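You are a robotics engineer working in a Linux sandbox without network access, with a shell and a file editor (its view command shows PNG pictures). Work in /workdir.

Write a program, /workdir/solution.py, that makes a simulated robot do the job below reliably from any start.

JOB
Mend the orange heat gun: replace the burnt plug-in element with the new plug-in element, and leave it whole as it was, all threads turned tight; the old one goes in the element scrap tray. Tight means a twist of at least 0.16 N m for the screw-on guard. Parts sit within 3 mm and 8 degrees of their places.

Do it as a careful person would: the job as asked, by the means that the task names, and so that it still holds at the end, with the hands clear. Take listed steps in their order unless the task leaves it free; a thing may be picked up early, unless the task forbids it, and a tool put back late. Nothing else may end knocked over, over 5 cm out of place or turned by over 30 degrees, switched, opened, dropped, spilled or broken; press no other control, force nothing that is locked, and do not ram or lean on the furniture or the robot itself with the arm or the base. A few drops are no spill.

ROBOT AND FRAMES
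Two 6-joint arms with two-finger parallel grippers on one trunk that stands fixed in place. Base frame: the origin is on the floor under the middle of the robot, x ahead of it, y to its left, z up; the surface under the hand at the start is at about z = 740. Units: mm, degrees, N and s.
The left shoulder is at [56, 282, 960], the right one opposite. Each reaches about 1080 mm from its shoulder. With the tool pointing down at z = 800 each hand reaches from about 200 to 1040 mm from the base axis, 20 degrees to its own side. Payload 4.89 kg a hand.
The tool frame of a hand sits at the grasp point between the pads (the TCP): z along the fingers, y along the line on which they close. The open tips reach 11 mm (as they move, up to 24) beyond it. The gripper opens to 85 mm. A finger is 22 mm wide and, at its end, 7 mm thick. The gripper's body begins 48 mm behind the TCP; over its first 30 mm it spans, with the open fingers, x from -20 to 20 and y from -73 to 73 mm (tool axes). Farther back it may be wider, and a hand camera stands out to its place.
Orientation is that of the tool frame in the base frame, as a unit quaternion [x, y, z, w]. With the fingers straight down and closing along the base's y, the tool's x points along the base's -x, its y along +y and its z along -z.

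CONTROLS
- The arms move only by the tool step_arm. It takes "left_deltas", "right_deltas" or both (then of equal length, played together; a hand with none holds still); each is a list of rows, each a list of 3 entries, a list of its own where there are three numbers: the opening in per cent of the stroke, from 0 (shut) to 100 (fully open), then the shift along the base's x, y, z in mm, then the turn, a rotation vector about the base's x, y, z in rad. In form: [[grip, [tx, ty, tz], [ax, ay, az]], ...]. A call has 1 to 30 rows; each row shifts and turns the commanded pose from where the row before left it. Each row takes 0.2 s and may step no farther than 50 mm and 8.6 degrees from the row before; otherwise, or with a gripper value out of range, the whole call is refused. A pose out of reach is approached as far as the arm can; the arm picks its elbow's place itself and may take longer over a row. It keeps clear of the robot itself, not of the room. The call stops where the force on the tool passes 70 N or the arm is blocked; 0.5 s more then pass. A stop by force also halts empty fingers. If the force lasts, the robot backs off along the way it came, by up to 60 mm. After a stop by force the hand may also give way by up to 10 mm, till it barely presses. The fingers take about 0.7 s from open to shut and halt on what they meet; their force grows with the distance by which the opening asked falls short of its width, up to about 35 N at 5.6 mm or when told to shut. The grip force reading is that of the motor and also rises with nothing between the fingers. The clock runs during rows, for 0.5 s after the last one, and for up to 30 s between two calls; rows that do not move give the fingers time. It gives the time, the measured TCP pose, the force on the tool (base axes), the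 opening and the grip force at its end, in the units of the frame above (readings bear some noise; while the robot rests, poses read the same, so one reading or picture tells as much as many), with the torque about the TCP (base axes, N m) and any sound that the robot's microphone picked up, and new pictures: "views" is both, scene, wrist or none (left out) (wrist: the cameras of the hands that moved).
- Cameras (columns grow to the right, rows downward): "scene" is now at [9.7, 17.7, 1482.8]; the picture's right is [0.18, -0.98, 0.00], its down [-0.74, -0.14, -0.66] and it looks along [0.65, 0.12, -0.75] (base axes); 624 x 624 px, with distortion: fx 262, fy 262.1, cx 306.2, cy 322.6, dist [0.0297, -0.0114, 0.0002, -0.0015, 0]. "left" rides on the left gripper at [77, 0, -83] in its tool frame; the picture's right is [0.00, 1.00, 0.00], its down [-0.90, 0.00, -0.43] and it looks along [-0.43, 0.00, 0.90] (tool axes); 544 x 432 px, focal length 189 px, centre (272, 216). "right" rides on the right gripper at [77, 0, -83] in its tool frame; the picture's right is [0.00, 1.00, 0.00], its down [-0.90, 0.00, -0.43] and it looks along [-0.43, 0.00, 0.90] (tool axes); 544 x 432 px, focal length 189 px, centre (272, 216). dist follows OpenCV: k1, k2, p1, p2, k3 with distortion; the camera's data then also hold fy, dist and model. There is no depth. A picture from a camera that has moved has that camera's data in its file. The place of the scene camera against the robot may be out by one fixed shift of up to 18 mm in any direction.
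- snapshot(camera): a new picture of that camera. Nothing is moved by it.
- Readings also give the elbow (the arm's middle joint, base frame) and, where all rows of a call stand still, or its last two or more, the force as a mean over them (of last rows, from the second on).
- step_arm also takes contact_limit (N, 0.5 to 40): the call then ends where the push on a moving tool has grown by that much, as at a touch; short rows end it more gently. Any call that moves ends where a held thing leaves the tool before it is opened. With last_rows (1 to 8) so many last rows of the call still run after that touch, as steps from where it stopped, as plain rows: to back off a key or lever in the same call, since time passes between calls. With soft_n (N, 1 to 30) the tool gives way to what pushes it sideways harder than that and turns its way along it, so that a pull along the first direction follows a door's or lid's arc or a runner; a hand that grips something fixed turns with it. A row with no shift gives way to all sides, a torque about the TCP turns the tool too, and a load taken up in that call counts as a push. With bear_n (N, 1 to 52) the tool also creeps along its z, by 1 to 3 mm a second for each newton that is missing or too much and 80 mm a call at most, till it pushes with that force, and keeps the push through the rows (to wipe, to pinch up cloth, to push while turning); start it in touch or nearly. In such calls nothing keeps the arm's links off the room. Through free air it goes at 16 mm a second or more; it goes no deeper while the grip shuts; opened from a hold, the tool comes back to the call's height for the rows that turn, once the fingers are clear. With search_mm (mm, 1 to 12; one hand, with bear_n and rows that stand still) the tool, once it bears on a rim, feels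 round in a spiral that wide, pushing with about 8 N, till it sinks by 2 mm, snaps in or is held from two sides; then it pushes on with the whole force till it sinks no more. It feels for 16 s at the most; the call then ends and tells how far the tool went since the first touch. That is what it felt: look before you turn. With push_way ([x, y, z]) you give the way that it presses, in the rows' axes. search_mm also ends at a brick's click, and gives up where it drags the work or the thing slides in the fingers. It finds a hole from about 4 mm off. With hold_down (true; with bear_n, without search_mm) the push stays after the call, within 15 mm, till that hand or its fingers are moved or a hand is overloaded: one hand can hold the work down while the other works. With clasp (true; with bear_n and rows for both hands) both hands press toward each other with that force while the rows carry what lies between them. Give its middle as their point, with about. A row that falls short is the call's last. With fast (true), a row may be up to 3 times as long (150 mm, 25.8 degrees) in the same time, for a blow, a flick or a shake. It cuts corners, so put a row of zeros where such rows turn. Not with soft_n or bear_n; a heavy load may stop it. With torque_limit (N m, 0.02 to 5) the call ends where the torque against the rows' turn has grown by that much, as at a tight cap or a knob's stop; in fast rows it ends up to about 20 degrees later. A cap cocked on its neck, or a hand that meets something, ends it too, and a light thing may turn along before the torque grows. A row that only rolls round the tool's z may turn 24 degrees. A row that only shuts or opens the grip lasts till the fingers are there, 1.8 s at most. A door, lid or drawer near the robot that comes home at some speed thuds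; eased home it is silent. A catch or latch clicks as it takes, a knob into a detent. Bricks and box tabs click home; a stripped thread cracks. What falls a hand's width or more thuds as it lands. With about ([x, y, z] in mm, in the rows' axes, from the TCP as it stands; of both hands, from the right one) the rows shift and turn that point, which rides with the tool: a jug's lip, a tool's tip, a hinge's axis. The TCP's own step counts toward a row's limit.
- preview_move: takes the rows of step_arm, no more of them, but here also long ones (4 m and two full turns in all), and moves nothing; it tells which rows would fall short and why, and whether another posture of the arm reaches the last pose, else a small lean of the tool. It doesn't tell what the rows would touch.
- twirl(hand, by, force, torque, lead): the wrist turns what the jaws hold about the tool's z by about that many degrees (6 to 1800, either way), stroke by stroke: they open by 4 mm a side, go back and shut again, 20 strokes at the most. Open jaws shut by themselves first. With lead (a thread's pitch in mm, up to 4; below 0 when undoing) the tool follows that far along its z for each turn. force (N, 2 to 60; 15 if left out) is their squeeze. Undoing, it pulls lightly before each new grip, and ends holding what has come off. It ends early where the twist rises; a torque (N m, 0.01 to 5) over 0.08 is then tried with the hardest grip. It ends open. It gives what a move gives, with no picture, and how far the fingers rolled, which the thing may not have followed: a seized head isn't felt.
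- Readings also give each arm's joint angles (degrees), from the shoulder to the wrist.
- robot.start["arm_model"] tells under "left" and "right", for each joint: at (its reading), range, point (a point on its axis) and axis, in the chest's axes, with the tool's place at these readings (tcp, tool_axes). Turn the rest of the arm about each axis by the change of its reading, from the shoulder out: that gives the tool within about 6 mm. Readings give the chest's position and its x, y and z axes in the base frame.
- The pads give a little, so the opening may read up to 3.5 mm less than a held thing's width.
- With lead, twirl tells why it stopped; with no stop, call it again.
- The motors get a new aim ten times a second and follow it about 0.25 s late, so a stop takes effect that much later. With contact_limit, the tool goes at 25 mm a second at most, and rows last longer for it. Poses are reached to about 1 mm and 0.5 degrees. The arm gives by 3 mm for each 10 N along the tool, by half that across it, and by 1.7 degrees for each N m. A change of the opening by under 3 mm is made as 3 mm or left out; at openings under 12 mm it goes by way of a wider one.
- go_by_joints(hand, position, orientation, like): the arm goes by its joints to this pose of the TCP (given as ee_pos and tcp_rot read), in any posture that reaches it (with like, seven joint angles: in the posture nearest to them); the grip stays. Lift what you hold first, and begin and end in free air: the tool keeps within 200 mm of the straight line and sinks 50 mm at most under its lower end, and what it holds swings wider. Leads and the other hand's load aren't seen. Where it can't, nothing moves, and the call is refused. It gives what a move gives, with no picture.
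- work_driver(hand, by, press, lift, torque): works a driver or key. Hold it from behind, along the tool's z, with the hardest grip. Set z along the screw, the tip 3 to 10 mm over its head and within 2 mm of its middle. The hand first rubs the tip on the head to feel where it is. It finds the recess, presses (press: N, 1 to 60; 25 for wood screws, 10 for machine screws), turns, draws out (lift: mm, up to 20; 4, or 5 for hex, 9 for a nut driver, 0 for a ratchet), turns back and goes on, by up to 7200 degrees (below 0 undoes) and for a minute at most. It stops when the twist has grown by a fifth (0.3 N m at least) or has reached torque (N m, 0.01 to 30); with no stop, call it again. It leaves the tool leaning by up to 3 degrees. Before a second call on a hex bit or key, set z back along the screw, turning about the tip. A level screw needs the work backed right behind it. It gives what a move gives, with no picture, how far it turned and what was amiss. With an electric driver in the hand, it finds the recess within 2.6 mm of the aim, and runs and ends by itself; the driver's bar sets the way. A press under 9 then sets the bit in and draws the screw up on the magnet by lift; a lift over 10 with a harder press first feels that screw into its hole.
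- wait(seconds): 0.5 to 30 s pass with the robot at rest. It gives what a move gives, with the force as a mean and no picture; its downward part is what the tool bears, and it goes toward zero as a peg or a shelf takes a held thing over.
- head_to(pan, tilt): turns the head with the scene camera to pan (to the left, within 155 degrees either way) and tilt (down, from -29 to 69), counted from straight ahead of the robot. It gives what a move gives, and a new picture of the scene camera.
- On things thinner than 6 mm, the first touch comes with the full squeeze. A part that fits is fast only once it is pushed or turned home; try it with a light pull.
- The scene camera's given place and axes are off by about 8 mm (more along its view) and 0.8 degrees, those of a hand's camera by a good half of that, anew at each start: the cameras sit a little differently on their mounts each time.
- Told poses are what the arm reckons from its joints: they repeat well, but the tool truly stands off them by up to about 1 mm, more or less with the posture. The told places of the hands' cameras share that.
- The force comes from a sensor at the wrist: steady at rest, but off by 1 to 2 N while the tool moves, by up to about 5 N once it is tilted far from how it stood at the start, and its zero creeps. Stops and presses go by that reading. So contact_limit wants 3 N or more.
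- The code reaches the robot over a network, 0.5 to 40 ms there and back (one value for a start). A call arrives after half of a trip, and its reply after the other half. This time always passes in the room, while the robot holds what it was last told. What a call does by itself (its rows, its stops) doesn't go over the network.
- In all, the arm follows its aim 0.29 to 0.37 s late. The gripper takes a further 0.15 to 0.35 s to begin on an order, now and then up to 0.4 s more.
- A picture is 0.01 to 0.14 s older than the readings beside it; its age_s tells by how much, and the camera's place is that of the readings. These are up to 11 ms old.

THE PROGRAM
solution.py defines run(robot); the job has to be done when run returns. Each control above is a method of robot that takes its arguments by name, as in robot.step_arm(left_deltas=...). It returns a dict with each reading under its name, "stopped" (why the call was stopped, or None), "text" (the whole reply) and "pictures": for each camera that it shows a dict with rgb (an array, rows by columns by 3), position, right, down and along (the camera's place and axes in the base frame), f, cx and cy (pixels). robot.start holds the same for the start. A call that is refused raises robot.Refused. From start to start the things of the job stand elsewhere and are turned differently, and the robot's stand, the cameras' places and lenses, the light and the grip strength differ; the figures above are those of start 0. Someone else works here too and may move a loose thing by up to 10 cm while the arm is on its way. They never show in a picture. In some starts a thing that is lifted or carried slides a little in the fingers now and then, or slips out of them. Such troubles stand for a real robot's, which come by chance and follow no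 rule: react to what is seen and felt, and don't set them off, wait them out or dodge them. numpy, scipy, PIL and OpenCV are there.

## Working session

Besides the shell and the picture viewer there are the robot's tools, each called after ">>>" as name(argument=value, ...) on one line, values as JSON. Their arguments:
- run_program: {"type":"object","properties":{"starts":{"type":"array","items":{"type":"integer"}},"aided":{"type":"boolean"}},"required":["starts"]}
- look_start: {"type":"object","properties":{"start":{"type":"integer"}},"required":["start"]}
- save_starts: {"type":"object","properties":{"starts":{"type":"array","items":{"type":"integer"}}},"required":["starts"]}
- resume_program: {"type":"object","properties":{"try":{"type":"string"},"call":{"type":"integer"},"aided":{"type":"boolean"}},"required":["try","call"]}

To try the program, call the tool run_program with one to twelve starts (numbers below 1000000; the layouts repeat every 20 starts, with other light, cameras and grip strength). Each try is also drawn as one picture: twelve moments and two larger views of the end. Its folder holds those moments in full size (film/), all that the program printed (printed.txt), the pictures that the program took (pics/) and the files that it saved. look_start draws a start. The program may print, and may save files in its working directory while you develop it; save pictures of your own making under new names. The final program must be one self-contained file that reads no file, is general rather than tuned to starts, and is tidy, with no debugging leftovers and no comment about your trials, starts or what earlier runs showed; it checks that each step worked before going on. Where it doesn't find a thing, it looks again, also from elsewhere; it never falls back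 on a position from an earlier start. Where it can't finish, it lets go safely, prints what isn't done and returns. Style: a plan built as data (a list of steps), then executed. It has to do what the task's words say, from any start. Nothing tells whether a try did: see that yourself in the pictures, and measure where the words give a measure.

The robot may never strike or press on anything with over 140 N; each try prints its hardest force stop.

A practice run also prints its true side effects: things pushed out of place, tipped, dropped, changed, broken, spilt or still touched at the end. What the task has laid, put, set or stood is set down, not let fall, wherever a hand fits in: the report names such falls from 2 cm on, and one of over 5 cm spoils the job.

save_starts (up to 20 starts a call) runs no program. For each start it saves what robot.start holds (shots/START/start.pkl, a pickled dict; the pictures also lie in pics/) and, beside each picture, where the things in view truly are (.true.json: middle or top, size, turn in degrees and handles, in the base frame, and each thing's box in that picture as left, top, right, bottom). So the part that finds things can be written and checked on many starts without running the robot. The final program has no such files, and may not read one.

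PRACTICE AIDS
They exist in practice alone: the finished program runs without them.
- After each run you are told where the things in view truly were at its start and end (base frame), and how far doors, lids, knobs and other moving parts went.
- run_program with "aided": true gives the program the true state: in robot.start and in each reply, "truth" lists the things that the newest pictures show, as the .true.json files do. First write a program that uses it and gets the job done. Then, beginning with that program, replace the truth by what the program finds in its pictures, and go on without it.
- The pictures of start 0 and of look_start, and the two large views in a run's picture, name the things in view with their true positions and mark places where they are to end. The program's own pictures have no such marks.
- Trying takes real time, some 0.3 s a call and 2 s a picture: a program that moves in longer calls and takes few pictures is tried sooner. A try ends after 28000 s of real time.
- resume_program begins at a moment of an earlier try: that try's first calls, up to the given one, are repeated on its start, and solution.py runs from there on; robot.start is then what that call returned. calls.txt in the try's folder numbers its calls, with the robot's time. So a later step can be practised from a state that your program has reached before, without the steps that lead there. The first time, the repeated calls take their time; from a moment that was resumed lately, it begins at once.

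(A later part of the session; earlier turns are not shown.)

```bash
cd /workdir; sed -n 1,420p dev/main.py
```

```text
"""Replace the burnt plug-in element of the orange heat gun.

The left hand holds the gun by its handle. The right hand takes off the nozzle, the guard and
the outlet tube with its sleeve, swaps the element and builds the hot end up again. Every part
is measured with the right hand's camera just before it is gripped or built upon.

Lengths are in mm, angles in degrees. The pose of a thing is [x, y, z, heading, tilt].
"""
import re
from contextlib import suppress
from dataclasses import dataclass

import cv2
import numpy as np
from scipy.optimize import least_squares
from scipy.spatial.transform import Rotation

BENCH = 740.0           # height of the work surface
STROKE = 85.0           # widest opening of the jaws
HOVER = 38.0            # height of the TCP over a thing while it is measured
CLEARANCE = 60.0        # gap under a carried part, which may slide down in the fingers
FINGERTIPS = 24.0       # how far they reach beyond the TCP
LOWEST = 27.0           # least height of the TCP over the bench at which the fingers can shut
LOW = 150.0             # height of the TCP over the bench at which a fallen part is carried
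GOOD_MATCH = 0.8        # score at which a lying part is taken for found
FAIR_MATCH = 0.68       # score that will do where there is no better find
GUARD_PITCH = 2.0
GUARD_TURNS = 3.0
GUARD_TORQUE = 0.3      # N m, well over the 0.16 that counts as tight
UP = np.array([0.0, 0.0, 1.0])
X, Y, Z, HEADING, TILT = range(5)


class Trouble(Exception):
    """A step did not work."""


class Dropped(Trouble):
    """The part is no longer in the hand."""


class OutOfReach(Trouble):
    """The hand fell short of its aim."""


def turn(axis, degrees):
    return Rotation.from_euler(axis, degrees, degrees=True).as_matrix()


def tool(heading, lean=0.0):
    """Fingers down, with the camera toward the heading and the wrist leaning the same way."""
    return turn('z', heading) @ turn('y', lean) @ np.diag([1.0, -1.0, -1.0])


def spin_between(first, second):
    return Rotation.from_matrix(second @ first.T).as_rotvec()


def fold(angle, period):
    return (angle + period / 2) % period - period / 2


def best_of(matches):
    """The match with the highest score, which is its first entry."""
    return max(matches, key=lambda match: match[0])


def suits_wrist(heading):
    """With the camera pointing away from the robot, the right wrist would be at its stop."""
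    return abs(fold(heading - 205, 360)) <= 115


def distance(a, b):
    return float(np.hypot(a[X] - b[X], a[Y] - b[Y]))


# ---------------------------------------------------------------- what the things look like

RISE, FALL, RIDGE = (-1, 0, 1), (1, 0, -1), (-0.5, 1, -0.5)


@dataclass
class Probes:
    """Points of a model; at each, three samples along its normal are weighed up."""
    points: np.ndarray
    normals: np.ndarray
    weights: tuple
    layer: str
    contrast: float
    gap: float = 1.2


@dataclass(eq=False)
class Shape:
    probes: list
    round: bool = True      # a round shape is described with its x axis toward the camera


def circle(radius, z, start, end, count):
    angles = np.radians(start + (end - start) * (np.arange(count) + 0.5) / count)
    return np.stack([radius * np.cos(angles), radius * np.sin(angles), np.full(count, z)], 1)


def arc(radius, z, start, end, count, *look):
    return Probes(circle(radius, z, start, end, count), circle(1, 0, start, end, count), *look)


def slot_edge(half_length, half_width, end_count, *look):
    """The slot lies half a facet off the nozzle's heading, so that the pads meet flats."""
    points, normals = [], []
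    for side in (1, -1):
        points += [(x, side * half_width, 0) for x in np.linspace(-23, 23, 14)]
        points += [(side * half_length, y * half_width, 0) for y in np.linspace(-0.45, 0.45, end_count)]
        normals += [(0, side, 0)] * 14 + [(side, 0, 0)] * end_count
    spin = turn('z', -HALF_FACET).T
    return Probes(np.array(points) @ spin, np.array(normals) @ spin, *look)


def coloured(layer, points, expected=True):
    points = np.array(points, float)
    return Probes(points, np.zeros_like(points), (0, 1 if expected else -1, 0), layer, 0.3)


def outline(half_x, half_y, z):
    steps = np.linspace(-1, 1, 5)
    return [(i * half_x, j * half_y, z) for i in steps for j in steps if max(abs(i), abs(j)) == 1]


HALF_FACET = 7.5
SLOT = Shape([slot_edge(25.8, 1.3, 3, RISE, 'light', 15, 1.0),
              slot_edge(28.3, 3.45, 5, FALL, 'light', 15, 1.0)], round=False)
RIM = Shape([arc(16.55, 0, 0, 360, 60, RIDGE, 'light', 6, 1.6)])
BORE = Shape([arc(18.15, 0, 0, 360, 48, RISE, 'light', 6),
              arc(23.8, -1.4, 110, 250, 16, RISE, 'green', 6)])
CAP = Shape([arc(14.3, -1.5, 95, 265, 24, FALL, 'tan', 20),
             arc(14.55, -8.2, -80, 80, 20, FALL, 'tan', 20)])
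SOCKET = Shape([arc(11.1, -10, 110, 250, 20, FALL, 'yellow', 8),
                arc(11.1, -2, -70, 70, 20, FALL, 'yellow', 8)])
NOZZLE_FOOT = Shape([arc(19.5, 0, 0, 360, 60, RIDGE, 'light', 6, 1.6)])
GUARD_FOOT = Shape([arc(27.5, 0, 0, 360, 48, RISE, 'light', 6),
                    arc(31.5, -0.5, 110, 250, 16, RISE, 'green', 6)])

GUN = Shape([coloured('orange', [(0, y, z) for y in (-14, 0, 14, 45) for z in (50, 65, 78)]),
             coloured('dark', [(0, y, z) for y in (-12, 12) for z in (120, 135, 150)]),
             coloured('dark', [(0, y, 45) for y in (115, 130, 145)]),
             coloured('rust', [(-51, y, 8) for y in range(-50, 180, 22)]),
             coloured('rust', [(-72, y, 0) for y in range(-50, 180, 32)], False),
             coloured('rust', [(x, y, 0) for x in (-50, -20) for y in (-76, 202)], False)], round=False)
SPARE = Shape([coloured('white', circle(6, 91, 0, 360, 7)),
               coloured('white', circle(24, 5, -110, 110, 6)),
               coloured('backdrop', circle(46, 0, -130, 130, 8)),
               coloured('backdrop', [*circle(30, 91, 80, 280, 6), (0, -26, 65), (0, 26, 65)]),
               coloured('white', [(0, 0, 62)], False)])
SLEEVE = Shape([coloured('mica', circle(21, z, -40, 40, 5)) for z in (-6, -12, -18)])
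TRAY = Shape([coloured('red', outline(69, 54, 33) + outline(30, 25, 33)),
              coloured('red', outline(83, 68, 28), False)], round=False)


@dataclass(frozen=True)
class Side:
    """A part lying on the bench. The shape's origin is under its grip point, x is toward its top."""
    shape: Shape
    tilt: float     # of its axis, from upright
    rest: float     # the grip point, over the bench


def side(tilt, rest, sections, *marks):
    """Sections are (x, half width) from foot to top; the marks tell the ends apart."""
    (foot, _), (top, _) = sections[0], sections[-1]
    inside = [(x, y * half, rest) for x, half in sections for y in (-0.5, 0, 0.5)]
    around = ([(x, y * (half + 6), rest) for x, half in sections for y in (-1, 1)]
              + [(x, y, rest) for x in (foot - 13, top + 13) for y in (-8, 0, 8)])
    probes = [coloured('backdrop', inside, False), coloured('backdrop', around), *marks]
    return Side(Shape(probes, round=False), tilt, rest)


def band(layer, x, z, expected=True):
    return coloured(layer, [(x, y, z) for y in (-7, -2, 2, 7)], expected)


@dataclass(frozen=True)
class Part:
    name: str
    shape: Shape    # what its top looks like
    height: float
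    seat: float     # its foot over the bench when it is built in
    below: float    # top of what it goes onto, over the bench
    grip: float     # the TCP over its foot
    width: float    # between the pads
    play: float     # how much higher the hand may be once the part is down on its seat
    sides: tuple    # the ways that it can lie
    foot: Shape = None      # what it looks like from below, if it is squat enough to land on its head


ELEMENT_SECTIONS = [(-72, 11), (-62, 15), (-45, 15), (-25, 15), (-5, 15), (10, 14)]
NOZZLE_MOUTH = Probes(circle(20, 0, 120, 240, 10) @ turn('y', 114).T + [-10, 0, 27],
                      np.tile([1.0, 0, 0], (10, 1)), RISE, 'light', 25, 3.0)
NOZZLE = Part('nozzle', SLOT, 58, 222, 240, 24, 40.6, 13.5,
              (side(114, 22, [(-12, 14), (-1, 20), (12, 20), (22, 21), (31, 22), (37, 23)],
                    NOZZLE_MOUTH, band('dark', -10, 27)),
               side(83, 22, [(-10, 20), (-2, 20), (6, 20), (17, 16), (27, 12), (36, 8), (44, 5)])),
              NOZZLE_FOOT)
GUARD = Part('guard', BORE, 55, 132, 240, 63, 51.6, 12.0,
             (side(98, 28, [(-35, 31), (-26, 31), (-12, 26), (0, 26), (13, 25)],
                   coloured('dark', [(x, y, 31) for x in (-36, -33, -30, -27) for y in (-28, -26, 26, 28)]),
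                   coloured('backdrop', [(x, y, 26) for x in range(-16, 20, 5) for y in (-28, 28)])),),
             GUARD_FOOT)
TUBE = Part('outlet tube', RIM, 98, 142, 222, 73, 36.0, 46.0,
            (side(94, 19, [(-71, 23), (-55, 21), (-40, 21), (-20, 18), (0, 18), (19, 18)],
                  band('mica', -62, 24), band('mica', -47, 24), band('mica', 0, 24, False)),))
BURNT = Part('burnt element', CAP, 90, 132, 142, 83, 29.0, 6.5,
             (side(91, 15, ELEMENT_SECTIONS,
                   band('dark', -61, 20, False), band('dark', -30, 20), band('dark', -2, 20)),))
NEW = Part('new element', CAP, 90, 132, 142, 83, 29.0, 6.5,
           (side(91, 15, ELEMENT_SECTIONS,
                 band('white', -61, 20), band('white', 11, 20), band('white', -2, 20, False)),))
SLEEVE_TOP = 180.0
HOLDER_FLOOR = 3.0
TRAY_FLOOR = 4.0
TRAY_LABEL = np.array([(0, 58, 18), (0, -58, 18)])     # on one of the long walls; it looks like the nozzle's slot
HANDLE = (70.0, 75.0, 48.7)     # where it is held: out from the barrel, over the bench, width
HANDLE_OPENING = 72.0

# Upright cylinders (x, y, radius, top) round the gun with its stand, and round the left hand on its handle.
GUN_BULK = [(0, 0, 32, 290), (0, 0, 52, 75)] + [(0, y, 32, 110) for y in (40, 80, 120, 160)]
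LEFT_HAND_BULK = [(-40, 102, 32, 600), (40, 102, 32, 600)] + [(0, y, 48, 600) for y in (140, 190, 240)]


def underside(opening):
    """Points on the lowest faces of the hand, in the tool's frame."""
    fingers = [(x, side * (opening / 2 + out), z) for x in (-12, 0, 12) for side in (1, -1)
               for out, z in ((0, 20), (8, 20), (22, -20))]
    knuckles = [(x, y, -45) for x in (-20, 0, 20) for y in np.linspace(-73, 73, 11)]
    camera = [(x, y, -65) for x in (40, 60, 80, 100) for y in (-25, 0, 25)]
    return np.array(fingers + knuckles + camera + [(-42, y, -90) for y in (-25, 0, 25)])


# ---------------------------------------------------------------- seeing

class View:
    """A picture, with its camera's pose corrected by a mount error (shift, turn)."""

    def __init__(self, picture, mount=np.zeros(6)):
        self.picture = picture
        self.remount(mount)
        rgb = cv2.GaussianBlur(np.asarray(picture['rgb'], np.float32), (0, 0), 0.6)
        red, green, blue = cv2.split(rgb)
        hue, saturation, value = cv2.split(cv2.cvtColor(rgb / 255, cv2.COLOR_RGB2HSV))
        hue = (hue + 90) % 360 - 90
        bench = (hue > 85) & (hue < 185) & (saturation > 0.14) & (value > 0.06)
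        level = np.median(value[bench]) if bench.sum() > 500 else np.median(value)
        colours = {
            'bench': bench,
            'red': (hue > -15) & (hue < 7.5) & (saturation > 0.45) & (value > 0.12),
            'rust': (hue >= 7.5) & (hue < 32) & (saturation > 0.4),
            'orange': (hue > 13) & (hue < 32) & (saturation > 0.6) & (value > 0.9 * level),
            'white': (saturation < 0.42) & (value > 1.15 * level) & ~bench,
            'mica': (hue > 25) & (hue < 65) & (saturation > 0.28) & (value > 0.8 * level),
            'dark': (value < 0.75 * level) & ((saturation < 0.5) | (value < 0.1))}
        colours['backdrop'] = bench | colours['red']
        self.layers = {name: 2 * mask.astype(np.float32) - 1 for name, mask in colours.items()}
        self.layers.update(light=(red + green + blue) / 3, yellow=(red + green) / 2 - blue,
                           green=green - (red + blue) / 2,
                           tan=np.minimum.reduce([red, 1.25 * green, 1.6 * blue, 2 * red - 0.9 * green]))

    def remount(self, mount):
        axes = np.array([self.picture[key] for key in ('right', 'down', 'along')], float)
        self.origin = np.array(self.picture['position'], float) + mount[:3] @ axes
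        self.axes = Rotation.from_rotvec(mount[3:], degrees=True).as_matrix() @ axes

    def pixels(self, points):
        picture = self.picture
        local = (points - self.origin) @ self.axes.T
        depth = np.maximum(local[..., 2], 1e-3)
        x, y = local[..., 0] / depth, local[..., 1] / depth
        if picture.get('dist') is not None:
            k1, k2, p1, p2, k3 = picture['dist']
            square = np.minimum(x * x + y * y, 2.5)
            scale = 1 + square * (k1 + square * (k2 + square * k3))
            x, y = (x * scale + 2 * p1 * x * y + p2 * (square + 2 * x * x),
                    y * scale + 2 * p2 * x * y + p1 * (square + 2 * y * y))
        return np.stack([picture['cx'] + picture['f'] * x,
                         picture['cy'] + picture.get('fy', picture['f']) * y], -1) - 0.5

    def sample(self, layer, points):
        """Values of a layer at a table of points."""
        pixels = np.clip(self.pixels(points), -9, 9999).astype(np.float32)
        return cv2.remap(self.layers[layer], pixels, None, cv2.INTER_LINEAR)

    def attitude(self, shape, pose):
        away = self.origin - pose[:3]
        heading = np.degrees(np.arctan2(away[Y], away[X])) if shape.round else pose[HEADING]
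        return turn('z', heading) @ turn('y', pose[TILT])

    def response(self, probes, points, normals):
        return sum(weight * self.sample(probes.layer, points + side * probes.gap * normals)
                   for side, weight in zip((-1, 0, 1), probes.weights) if weight) / probes.contrast

    def scores(self, shape, pose, shifts):
        """How well the shape matches at each of the shifts from the pose, from -1 to 1."""
        attitude = self.attitude(shape, pose).T
        return np.concatenate([
            np.tanh(self.response(probes, (probes.points @ attitude + pose[:3])[:, None] + shifts,
                                  (probes.normals @ attitude)[:, None]))
            for probes in shape.probes]).mean(0)

    def search(self, shape, pose, radius, turns=(0,), step=1.25, taken=()):
        """The best score and pose within the radius, at the pose's height, but not in line with taken points."""
        grid = np.arange(-(radius // step), radius // step + 1) * step
        shifts = np.array([(x, y, 0) for x in grid for y in grid if np.hypot(x, y) <= radius])
        for point in taken:
            ray = point[:3] - self.origin
            in_line = self.origin + ray * (pose[Z] - self.origin[Z]) / ray[Z]
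            shifts = shifts[np.linalg.norm(shifts + pose[:3] - in_line, axis=1) > 18 + 2 * step]
        tiles = np.round(shifts / (64 * step)) @ (1, 1000, 0)
        best = (-1.0, pose)
        for tile in np.unique(tiles):
            middle = shifts[tiles == tile].mean(0)
            local = shifts[tiles == tile] - middle
            for spin in turns:
                trial = pose + [*middle, spin, 0]
                scores = self.scores(shape, trial, local)
                if scores.max() > best[0]:
                    best = (scores.max(), trial + [*local[scores.argmax()], 0, 0])
        return best

    def search_colours(self, shape, near, radius, turns=(0,), step=6.0):
        """Like search, for a thing on the bench; gives the middle of the best matches."""
        pose = self.search(shape, np.array([near[X], near[Y], BENCH, 0, 0]), radius, turns, step)[1]
        grid = np.linspace(-2.5 * step, 2.5 * step, 15)
        shifts = np.array([(x, y, 0) for x in grid for y in grid])
        scores = self.scores(shape, pose, shifts)
        return scores.max(), pose + [*shifts[scores > scores.max() - 0.04].mean(0), 0, 0]

    def trace(self, shape, pose, reach):
        """For each probe the pixel of its edge, the direction across that edge and a weight."""
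        attitude = self.attitude(shape, pose).T
        steps = np.linspace(-reach, reach, 41)
        found = []
        for probes in shape.probes:
            points, normals = probes.points @ attitude + pose[:3], probes.normals @ attitude
            profile = self.response(probes, points[:, None] + steps[:, None] * normals[:, None], normals[:, None])
            profile = cv2.GaussianBlur(profile, (9, 1), 1.5, borderType=cv2.BORDER_REPLICATE)
            peak = profile.argmax(1)
            weight = np.clip(profile.max(1) - 0.3, 0, 1) * (peak > 0) * (peak < len(steps) - 1)
            edge = points + steps[peak, None] * normals
            pixel = self.pixels(edge)
            along = self.pixels(edge + 0.1 * np.cross(normals, attitude[2])) - pixel
            across = along[:, ::-1] * (1, -1) / np.linalg.norm(along, axis=1, keepdims=True)
            found.append((pixel, across, weight))
        return [np.concatenate(column) for column in zip(*found)]

    def misfit(self, shape, pose, edges):
        pixel, across, weight = edges
        points = np.concatenate([probes.points for probes in shape.probes])
        return weight * ((self.pixels(points @ self.attitude(shape, pose).T + pose[:3]) - pixel) * across).sum(1)

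    def support(self, shape, pose):
        """The share of the shape's probes that lie on an edge."""
        edges = self.trace(shape, pose, 1.4)
        return float(np.mean((edges[2] > 0.15) & (np.abs(self.misfit(shape, pose, edges)) < 0.9 * edges[2])))

    def patch(self, point, half_width, half_height):
        size = (2 * half_width + 1, 2 * half_height + 1)
        return cv2.getRectSubPix(self.layers['light'], size, tuple(map(float, self.pixels(point))))


def solve(residuals, size):
    start = least_squares(residuals, np.zeros(size), loss='soft_l1', f_scale=0.5).x
    return least_squares(residuals, start, loss='cauchy', f_scale=0.4).x


def fit(views, shape, pose, free):
    """Move the free entries of the pose till the shape lies on the edges in all views."""
    moves = np.eye(5)[list(free) + ([] if shape.round else [HEADING])]
    for reach in (2.5, 1.8, 1.4):
        traced = [view.trace(shape, pose, reach) for view in views]

        def residuals(change):
            misfits = [view.misfit(shape, pose + change @ moves, edges) for view, edges in zip(views, traced)]
            return np.concatenate(misfits + [0.03 * change])

        pose = pose + np.clip(solve(residuals, len(moves)), -8, 8) @ moves
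    return pose


def fit_mount(sightings, cap):
    """The camera's mount error and the cap's pose that explain all sightings of the cap."""
    spread = np.array([6, 6, 6, 0.5, 0.5, 0.5, 50, 50, 0.7])

    def residuals(values):
        for view, _ in sightings:
            view.remount(values[:6])
        misfits = [view.misfit(CAP, cap + [*values[6:], 0, 0], edges) for view, edges in sightings]
        return np.concatenate(misfits + [0.4 * values / spread])

    values = solve(residuals, 9)
    residuals(values)
    return values[:6], cap + [*values[6:], 0, 0]


# ---------------------------------------------------------------- moving

class Arm:
    """One arm. Both arms share the newest readings.

    Rows act on the commanded pose, which is not read out; aim and attitude keep count of it.
    """

    def __init__(self, robot, side, readings):
        self.robot, self.side, self.readings = robot, side, readings
        self.opening = STROKE
        self.clicked = False        # the last sound of a push fit was its going home
        self.aim, self.attitude = self.position, self.rotation

    def reading(self, name):
        return np.array(self.readings[f'{self.side}_{name}'], float)

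    @property
    def position(self):
```

```bash
cd /workdir; sed -n 420,900p dev/main.py
```

```text
    def position(self):
        return self.reading('ee_pos')

    @property
    def rotation(self):
        return Rotation.from_quat(self.reading('tcp_rot')).as_matrix()

    @property
    def width(self):
        return float(self.reading('width'))

    def call(self, control, **arguments):
        reply = getattr(self.robot, control)(**arguments)
        self.readings.update(reply)
        for sound in re.findall('snap|pop', str(reply.get('heard'))):
            self.clicked = sound == 'snap'
        return reply

    def row(self, shift=(0, 0, 0), spin=(0, 0, 0)):
        return [100 * self.opening / STROKE, [float(v) for v in shift], [float(v) for v in spin]]

    def count(self, rows):
        for _, shift, spin in rows:
            self.aim = self.aim + shift
            self.attitude = Rotation.from_rotvec(spin).as_matrix() @ self.attitude
        return rows

    def trust_readings(self, share=1.0):
        self.count([self.row(share * (self.position - self.aim), share * spin_between(self.attitude, self.rotation))])

    def play(self, rows, **options):
        """Run the rows; the reply's "stopped" is set only by a touch that was asked for."""
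        reply = self.call('step_arm', **{f'{self.side}_deltas': rows}, **options)
        self.count(rows)
        if reply['stopped']:
            self.trust_readings()
            if 'left the tool' in reply['stopped']:
                raise Dropped('the part slipped out of the fingers')
            if 'contact_limit' not in options:
                raise Trouble(f'the {self.side} arm was stopped: {reply["stopped"]}')
        return reply

    def force(self):
        """The mean force on the resting tool."""
        self.call('wait', seconds=0.5)
        return self.reading('mean force')

    def set_opening(self, opening):
        self.opening = min(opening, STROKE)
        self.play([self.row()] * 2)

    def roll(self, degrees):
        count = int(abs(degrees) // 23) + 1
        self.play([self.row(spin=np.radians(degrees / count) * self.attitude[:, 2])] * count + [self.row()])

    def unwind(self, rotation):
        """Do a long roll toward the rotation first, the way that the wrist has room for."""
        quaternion = Rotation.from_matrix(self.rotation.T @ rotation).as_quat()
        twist = fold(2 * np.degrees(np.arctan2(quaternion[2], quaternion[3])), 360)
        wrist = self.reading('joint angles')[-1]
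        twist = fold(wrist + twist, 360) - wrist
        if abs(twist) > 100:
            self.roll(twist)

    def move(self, position, rotation=None, touch=None):
        """Go straight to the pose. With touch (N), tell whether something stopped the hand."""
        if rotation is None:
            rotation = self.attitude
        self.unwind(rotation)
        for _ in range(2):
            shift, spin = position - self.aim, spin_between(self.attitude, rotation)
            count = min(int(max(np.linalg.norm(shift) / 35, np.degrees(np.linalg.norm(spin)) / 8)) + 1, 29)
            rows = [self.row(shift / count, spin / count)] * count
            if touch:
                return bool(self.play(rows, contact_limit=touch)['stopped'])
            self.play(rows + [self.row()])
            if np.linalg.norm(position - self.position) < 2.5:
                self.trust_readings(0.25)
                return False
            self.trust_readings()
        raise OutOfReach(f'the {self.side} hand cannot reach {np.round(position)}')

    def move_z(self, z, touch=None):
        return self.move([*self.aim[:2], z], touch=touch)

    def settle(self, position, rotation):
        """Go to the pose, and again if the hand has come to rest beside it."""
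        for _ in range(3):
            self.move(position, rotation)
            if distance(position, self.position) < 0.7:
                break

    def travel(self, position, rotation, height):
        """Rise to the height, cross over and come down to the position."""
        if self.position[Z] < height - 2:
            self.move(self.drawn_in([*self.aim[:2], height], self.attitude))
        self.move(self.drawn_in([*position[:2], max(height, position[Z])], rotation), rotation)
        if np.linalg.norm(position - self.aim) > 2:
            self.move(position, rotation)

    def reaches(self, position, rotation):
        """Whether the hand gets there with that lean; its roll makes no difference."""
        lean = Rotation.align_vectors([rotation[:, 2]], [self.attitude[:, 2]])[0].as_rotvec()
        rows = [self.row(position - self.aim, lean)]
        return 'short by' not in self.robot.preview_move(**{f'{self.side}_deltas': rows})['text']

    def drawn_in(self, position, rotation):
        """The position, drawn toward the robot as far as it lies out of reach."""
        trials = (np.multiply(position, (share, share, 1)) for share in np.arange(1, 0.7, -0.04))
        return next((trial for trial in trials if self.reaches(trial, rotation)), np.array(position))

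    def twirl(self, **arguments):
        reply = self.call('twirl', hand=self.side, **arguments)
        self.trust_readings()
        self.opening = 0.0 if 'still held' in (reply['stopped'] or '') else self.width
        return reply['stopped'] or '', abs(reply['fingers rolled'])


@dataclass
class Hold:
    """How a part sits in the right hand, and how it looked when it was gripped."""
    part: Part
    top: np.ndarray             # the middle of its top, in the tool's frame
    spin: float                 # its heading less the hand's
    lean: float                 # the lean of the hand at which it is upright
    patch: np.ndarray = None    # the picture of its top's nearest edge


# ---------------------------------------------------------------- the job

class Job:
    def __init__(self, robot):
        self.robot = robot
        readings = dict(robot.start)
        self.left, self.right = Arm(robot, 'left', readings), Arm(robot, 'right', readings)
        self.bench = BENCH
        self.mount = np.zeros(6)
        self.lean = 0.0
        self.heading = -90 + HALF_FACET     # of the right hand at work, and of the nozzle
        self.axis = None                    # x and y of the gun's barrel
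        self.overview = None
        self.tray = None
        self.holder = None                  # x and y of the new element's holder
        self.jaw_offsets = []               # how far beside the TCP the jaws were seen to shut
        self.spots = None                   # points of the bench, and the bare room round each
        self.room = None
        self.places = {}                    # part -> pose of its top where it stands loose
        self.hold = None
        self.gun_held = False
        self.left_elbow = None              # where it is while the gun is held
        self.guard_loose = False

    # ---- looking

    def look(self):
        return View(self.right.call('snapshot', camera='right')['pictures']['right'], self.mount)

    def on_gun(self, height):
        return np.array([*self.axis, self.bench + height, self.heading, 0.0])

    def gun_frame(self, x, y, z):
        """A point given from the foot of the barrel, with y along the handle."""
        return np.array([*self.axis, self.bench]) + turn('z', self.heading + 90 - HALF_FACET) @ [x, y, z]

    @property
    def ceiling(self):
        """The height at which the hand clears everything, even with the longest part at its fingertips."""
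        return self.bench + TUBE.below + TUBE.height + FINGERTIPS

    def go(self, position, rotation):
        """Take the right hand there, over the top of the gun unless it is all but there."""
        hand = self.right
        near = distance(position, hand.position) < 30 and np.linalg.norm(spin_between(hand.rotation, rotation)) < 0.3
        hand.travel(position, rotation, position[Z] if near else self.ceiling)

    def taken(self, but):
        """Points on the things that might be mistaken for a part that has gone astray."""
        points = [place[:3] - down * UP for place in self.places.values() for down in (0, 25, 50)]
        points += [self.on_gun(height)[:3] for height in range(90, 290, 25)]
        if but is NOZZLE:
            points += list(TRAY_LABEL @ turn('z', self.tray[HEADING]).T + self.tray[:3])
        return points if but is NEW else points + [np.array([*self.holder, self.bench + 10])]

    def sight(self, shape, guess, radius, turns=(0,), taken=()):
        """One picture: the view and the pose of the shape near the guess, or None."""
        view = self.look()
        score, pose = view.search(shape, guess, radius, (0,) if shape.round else turns, taken=taken)
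        pose = fit([view], shape, pose, (X, Y))
        return (view, pose) if score > 0.45 and view.support(shape, pose) > 0.5 else None

    def hover(self, place, height, spin=0.0):
        """Take the hand over the place, higher if things are in the way; False if it cannot get there."""
        position, rotation = np.array([*place[:2], min(height, self.ceiling)]), tool(self.heading + spin, self.lean)
        if self.clearance(position, rotation, STROKE) < 15:
            position[Z] = self.ceiling
        overhead = self.right.drawn_in([*position[:2], self.ceiling], rotation)
        with suppress(OutOfReach):
            if all(self.right.reaches(point, rotation) for point in (overhead, position)):
                self.go(position, rotation)
                return True
        return False

    def seek(self, shape, guess, radius, taken=()):
        """Look for the shape from higher up, from several sides. Straight edges are common, so they must fit better."""
        for side in ((0, 0), (-60, -50), (-60, 50), (0, -90), (-110, 0)):
            if self.hover(guess[:2] + side, guess[Z] + 130):
                seen = self.sight(shape, guess, radius, range(-88, 89, 4), taken)
                if seen and seen[0].support(shape, seen[1]) > (0.72 if shape.round else 0.8):
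                    return seen[1]
        return None

    def choose_lean(self, place):
        """Lean the hand as little as lets it reach over the place, with a little to spare."""
        top = np.array([*(1.007 * place[:2]), self.ceiling + 2])
        leans = (lean for lean in (0, 6, 12, 18, 24) if self.right.reaches(top, tool(self.heading, lean)))
        self.lean = next(leans, self.lean)

    def spot_on_gun(self, shape, height, what):
        """Hover over the shape that tops the gun; gives the view and the pose seen in it."""
        guess = self.on_gun(height)
        self.right.opening = STROKE
        for _ in range(5):
            if not self.gun_held:
                self.choose_lean(guess)
            self.go(guess[:3] + HOVER * UP, tool(self.heading, self.lean))
            seen = self.sight(shape, guess, 25, range(-12, 13, 3))
            if seen and distance(seen[1], guess) < 12:
                self.axis = seen[1][:2]
                return seen
            guess = seen[1] if seen else self.seek(shape, guess, 120)
            if guess is None:
                break
        raise Trouble(f'the {what} is not to be seen')

    def measure_on_gun(self, shape, height, what):
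        """The pose of the shape that tops the gun, with its true height, from two sides."""
        for roll in (180, 135, 100, 160):
            first = self.spot_on_gun(shape, height, what)
            roll *= 1 if self.right.reading('joint angles')[-1] < -10 else -1
            self.right.roll(roll)
            second = self.sight(shape, first[1], 18, (-3, 0, 3))
            self.right.roll(-roll)
            if second:
                pose = self.triangulate(shape, first, second)
                if min(view.support(shape, pose) for view, _ in (first, second)) > 0.45:
                    self.axis = pose[:2]
                    return pose
        raise Trouble(f'the views of the {what} do not agree')

    @staticmethod
    def triangulate(shape, first, second):
        rays = [pose[:3] - view.origin for view, pose in (first, second)]
        lengths = np.linalg.lstsq(np.stack([rays[0], -rays[1]], 1), second[0].origin - first[0].origin, rcond=None)[0]
        start = np.array([*(first[0].origin + lengths[0] * rays[0]), *first[1][3:]])
        return fit((first[0], second[0]), shape, start, (X, Y, Z))

    def measure_built_in(self, part):
        return self.measure_on_gun(part.shape, part.seat + part.height, part.name)

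    def locate(self, part):
        """Hover over a loose part, wherever it has got to, till it is seen where it was expected."""
        shape, hand = part.shape, self.right
        for _ in range(7):
            guess = self.places[part]
            hand.opening = part.width + 24
            self.go(guess[:3] + HOVER * UP, tool(self.grip_heading(part, guess), self.lean))
            seen = self.sight(shape, guess, 25, range(-12, 13, 3))
            pose = seen[1] if seen else self.retrieve(part, guess)
            pose[HEADING] = self.heading + (0 if shape.round else fold(pose[HEADING] - self.heading, 180))
            self.places[part] = pose
            if seen and distance(pose, guess) < 5:
                return pose
        raise Trouble(f'the views of the {part.name} do not agree')

    # ---- keeping clear

    def obstacles(self, but, left_hand):
        """Upright cylinders (x, y, radius, top) round all that is known to stand on the bench."""
        bulk = GUN_BULK + LEFT_HAND_BULK if left_hand else GUN_BULK
        cylinders = [(*self.gun_frame(x, y, 0)[:2], *size) for x, y, *size in bulk]
        cylinders += [(*pose[:2], max(part.width / 2 + 6, 22), pose[Z] - self.bench)
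                      for part, pose in self.places.items() if part is not but]
        if self.tray is not None:
            walls = np.array(outline(72, 57, 0)) @ turn('z', self.tray[HEADING]).T + self.tray[:3]
            cylinders += [(*point[:2], 12, 36) for point in walls] + [(*self.holder, 32, 15)]
        return np.array(cylinders)

    def clearance(self, position, rotation, opening, but=None):
        """The least gap between the right hand at that pose and the things, but for one part."""
        cylinders = self.obstacles(but, self.gun_held)
        points = (underside(opening) @ rotation.T + position - self.bench * UP)[:, None]
        beside = np.linalg.norm(points[..., :2] - cylinders[:, :2], axis=-1) - cylinders[:, 2]
        return np.maximum(beside, points[..., Z] - cylinders[:, 3]).min()

    def grip_heading(self, part, pose):
        """The hand's heading for a loose part: the usual one, unless something is in the way."""
        is_round = part.shape.round
        usual = self.heading if is_round else pose[HEADING]
        grip = pose[:3] + (part.grip - part.height) * UP

        def merit(spin):
            gap = self.clearance(grip, tool(usual + spin, self.lean), part.width + 24, part)
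            return min(gap, 8) - 0.005 * abs(spin) - 0.02 * abs(fold(spin, 180))

        spin = max((spin for spin in range(-165, 181, 15)
                    if suits_wrist(usual + spin) and (is_round or abs(fold(spin, 180)) <= 45)), key=merit)
        if merit(spin) < -8:
            raise Trouble(f'there is no room to grip the {part.name}')
        return usual + spin

    def free_spot(self, part, lane=0.0):
        """A pose for the part on the bare bench, with room all round it and a free lane to its right."""
        def away_from(place):
            offsets = self.spots - place[:2]
            return np.linalg.norm(offsets - np.clip(offsets, 0, (0, lane)), axis=-1)

        offsets = self.spots - self.axis
        spare = np.minimum.reduce([self.room - 60, away_from(self.left_elbow) - 350,
                                   -140 - offsets[..., X], 70 - offsets[..., Y], self.spots[..., X] - 280 - lane / 2]
                                  + [away_from(cylinder) - cylinder[2] - (95 if cylinder[3] > 50 else 65)
                                     for cylinder in self.obstacles(part, left_hand=True)])
        merit = np.minimum(spare, 15) - 0.1 * np.abs(away_from(self.axis) - 235)
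        best = np.unravel_index(merit.argmax(), merit.shape)
        if spare[best] < -20:
            raise Trouble('there is no room on the bench')
        return np.array([*self.spots[best], self.bench + part.height, self.heading, 0.0])

    # ---- getting ready

    def find_gun(self):
        views = [View(picture) for picture in self.robot.start['pictures'].values()]
        for direction in ((0, 50), (25, 45), (-25, 45), (0, 35), None):
            score, pose = best_of(view.search_colours(GUN, (650, 100), 450, range(-30, 31, 15), 8) for view in views)
            if score > 0.65:
                self.axis, self.heading = pose[:2], self.heading + pose[HEADING]
                return
            if direction:
                reply = self.right.call('head_to', pan=direction[0], tilt=direction[1])
                views = [View(reply['pictures']['scene'])]
        raise Trouble('the gun is not to be seen')

    def find_new_element(self):
        self.make_way(300)
        for side in ((-50, -130), (-90, -230), (-130, -40), (-10, -260)):
            self.right.move([*(self.axis + side), self.bench + 380], tool(180))
            view = self.look()
            self.overview = self.overview or view
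            score, pose = view.search_colours(SPARE, self.axis, 420, step=4)
            if score > 0.7:
                self.places[NEW] = pose + [0, 0, HOLDER_FLOOR + NEW.height, 0, 0]
                return
        raise Trouble('the new element is not to be seen')

    def calibrate_camera(self):
        """Find how the camera sits on the hand by looking at the element's cap from all round."""
        stations = [(-90, 0, 0, 130), (-90, 0, 0, 30), (-180, 25, 0, 40), (-180, 0, -60, 70),
                    (-270, 0, 0, 30), (-270, 0, 0, 130), (-180, 0, 20, 100)]
        for _ in range(3):
            cap, sightings = self.places[NEW], []
            self.right.move([*cap[:2], cap[Z] + 170], tool(-90))
            for heading, lean, aside, height in stations:
                position, rotation = cap[:3] + [0, aside, height], tool(heading, lean)
                if self.clearance(position, rotation, STROKE, NEW) < 10:
                    position[Z] = self.ceiling
                self.right.move(position, rotation)
                view = self.look()
                score, pose = view.search(CAP, cap, 30)
                pose = fit([view], CAP, pose, (X, Y, Z))
                if score > 0.5 and view.support(CAP, pose) > 0.6:
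                    sightings.append((view, view.trace(CAP, pose, 1.4)))
                    self.mount, cap = fit_mount(sightings, self.places[NEW])
            if sum(view.support(CAP, cap) > 0.65 for view, _ in sightings) >= len(stations) - 1:
                self.places[NEW], self.holder = cap, cap[:2]
                self.bench = cap[Z] - HOLDER_FLOOR - NEW.height
                self.overview.remount(self.mount)
                return
            self.mount = np.zeros(6)
            self.right.move_z(self.ceiling)
            self.find_new_element()
        raise Trouble('the views of the new element do not agree')

    def measure_gun(self):
        """Find the barrel's axis and the way that the gun is turned."""
        guess = self.on_gun(NOZZLE.seat + NOZZLE.height)
        score, pose = self.overview.search(SLOT, guess, 70, range(-20, 21, 4))
        if score > 0.45:
            self.axis, self.heading = pose[:2], pose[HEADING]
        self.right.travel(self.gun_frame(-40, -130, self.ceiling - self.bench), tool(self.heading), self.ceiling)
        self.heading = self.measure_built_in(NOZZLE)[HEADING]

    def survey_bench(self):
        """Find the tray, and map where the bench is bare."""
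        score, self.tray = self.overview.search_colours(TRAY, self.axis, 480, range(0, 180, 12))
        if score < 0.7:
            self.find_tray(self.gun_frame(-80, -220, 0), 400)
        step = 5.0
        grid = np.stack(np.meshgrid(np.arange(-400, 0, step), np.arange(-520, 220, step), indexing='ij'), -1)
        self.spots = grid + self.axis
        points = np.dstack([self.spots, np.full(grid.shape[:2], self.bench)])
        bare = cv2.medianBlur((self.overview.sample('bench', points) > 0).astype(np.uint8), 7)
        self.room = step * cv2.distanceTransform(np.pad(bare, 1), cv2.DIST_L2, 5)[1:-1, 1:-1]

    def find_tray(self, near, radius):
        """Look from behind the tray, so that what the hand holds hides none of it."""
        for side in ((-10, 70), (-80, 50), (-40, -60), (-100, 130)):
            if self.hover(near[:2] + side, self.ceiling):
                score, pose = self.look().search_colours(TRAY, near, radius, range(0, 180, 12))
                if score > 0.7:
                    self.tray = pose
                    return
        raise Trouble('the scrap tray is not to be seen')

    def hold_gun(self):
        for _ in range(3):
            self.choose_lean(self.axis)
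            if self.grip_handle(check=True):
                return
            self.heading = self.measure_built_in(NOZZLE)[HEADING]
        raise Trouble('the left hand does not get round the handle')

    def hold_gun_again(self):
        if not (self.gun_held or self.grip_handle(check=False)):
            raise Trouble('the left hand does not get round the handle')

    def grip_handle(self, check):
        """False if the hand meets something, or if a check of the nozzle shows that the gun has been moved."""
        hand, (out, height, width) = self.left, HANDLE
        rotation = tool(self.heading + 180 - HALF_FACET, 30)
        handle, along, across = self.gun_frame(0, out, height), rotation[:, 2], rotation[:, 1]
        hand.move(handle - 150 * along, rotation)
        hand.move(handle - 75 * along, rotation)
        self.gun_held = True
        moved = check and not self.sight(SLOT, self.on_gun(NOZZLE.seat + NOZZLE.height), 3)
        if moved or hand.move(handle, rotation, touch=8):
            self.let_go_of_gun()
            return False
        unloaded = hand.force()
        hand.set_opening(0)
        for _ in range(4):
            strain = (hand.force() - unloaded) @ across
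            if abs(strain) < 1.5:
                break
            hand.play([hand.row(0.15 * strain * across)])
        if abs(hand.width - width) > 4:
            raise Trouble('the left hand did not get hold of the handle')
        self.left_elbow = hand.reading('elbow')
        return True

    def let_go_of_gun(self):
        if self.gun_held:
            self.left.set_opening(HANDLE_OPENING)
            self.left.move(self.left.position - 150 * self.left.rotation[:, 2])
            self.gun_held = False

    def make_way(self, aside):
        """Take the left hand up, and that far to the left of the gun."""
        self.let_go_of_gun()
        self.left.opening = HANDLE_OPENING
        self.left.move([self.axis[X] - 80, self.axis[Y] + aside, self.bench + 410], tool(90))

    # ---- gripping and carrying

    def hand_heading(self):
        side = -self.right.rotation[:, 1]
        return np.degrees(np.arctan2(side[Y], side[X])) - 90

    def held_pose(self):
        hand, hold = self.right, self.hold
        heading = self.hand_heading()
        lean = -np.degrees(np.arcsin(hand.rotation[Z, 0]))
        return np.array([*(hand.position + hand.rotation @ hold.top), heading + hold.spin, lean - hold.lean])

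    def hand_for(self, pose):
        """The hand's position and rotation that put the held part upright at the pose."""
        rotation = tool(pose[HEADING] - self.hold.spin, self.hold.lean)
        return pose[:3] - rotation @ self.hold.top, rotation

    @property
    def jaw_offset(self):
        return float(np.median(self.jaw_offsets or [0.0]))
```

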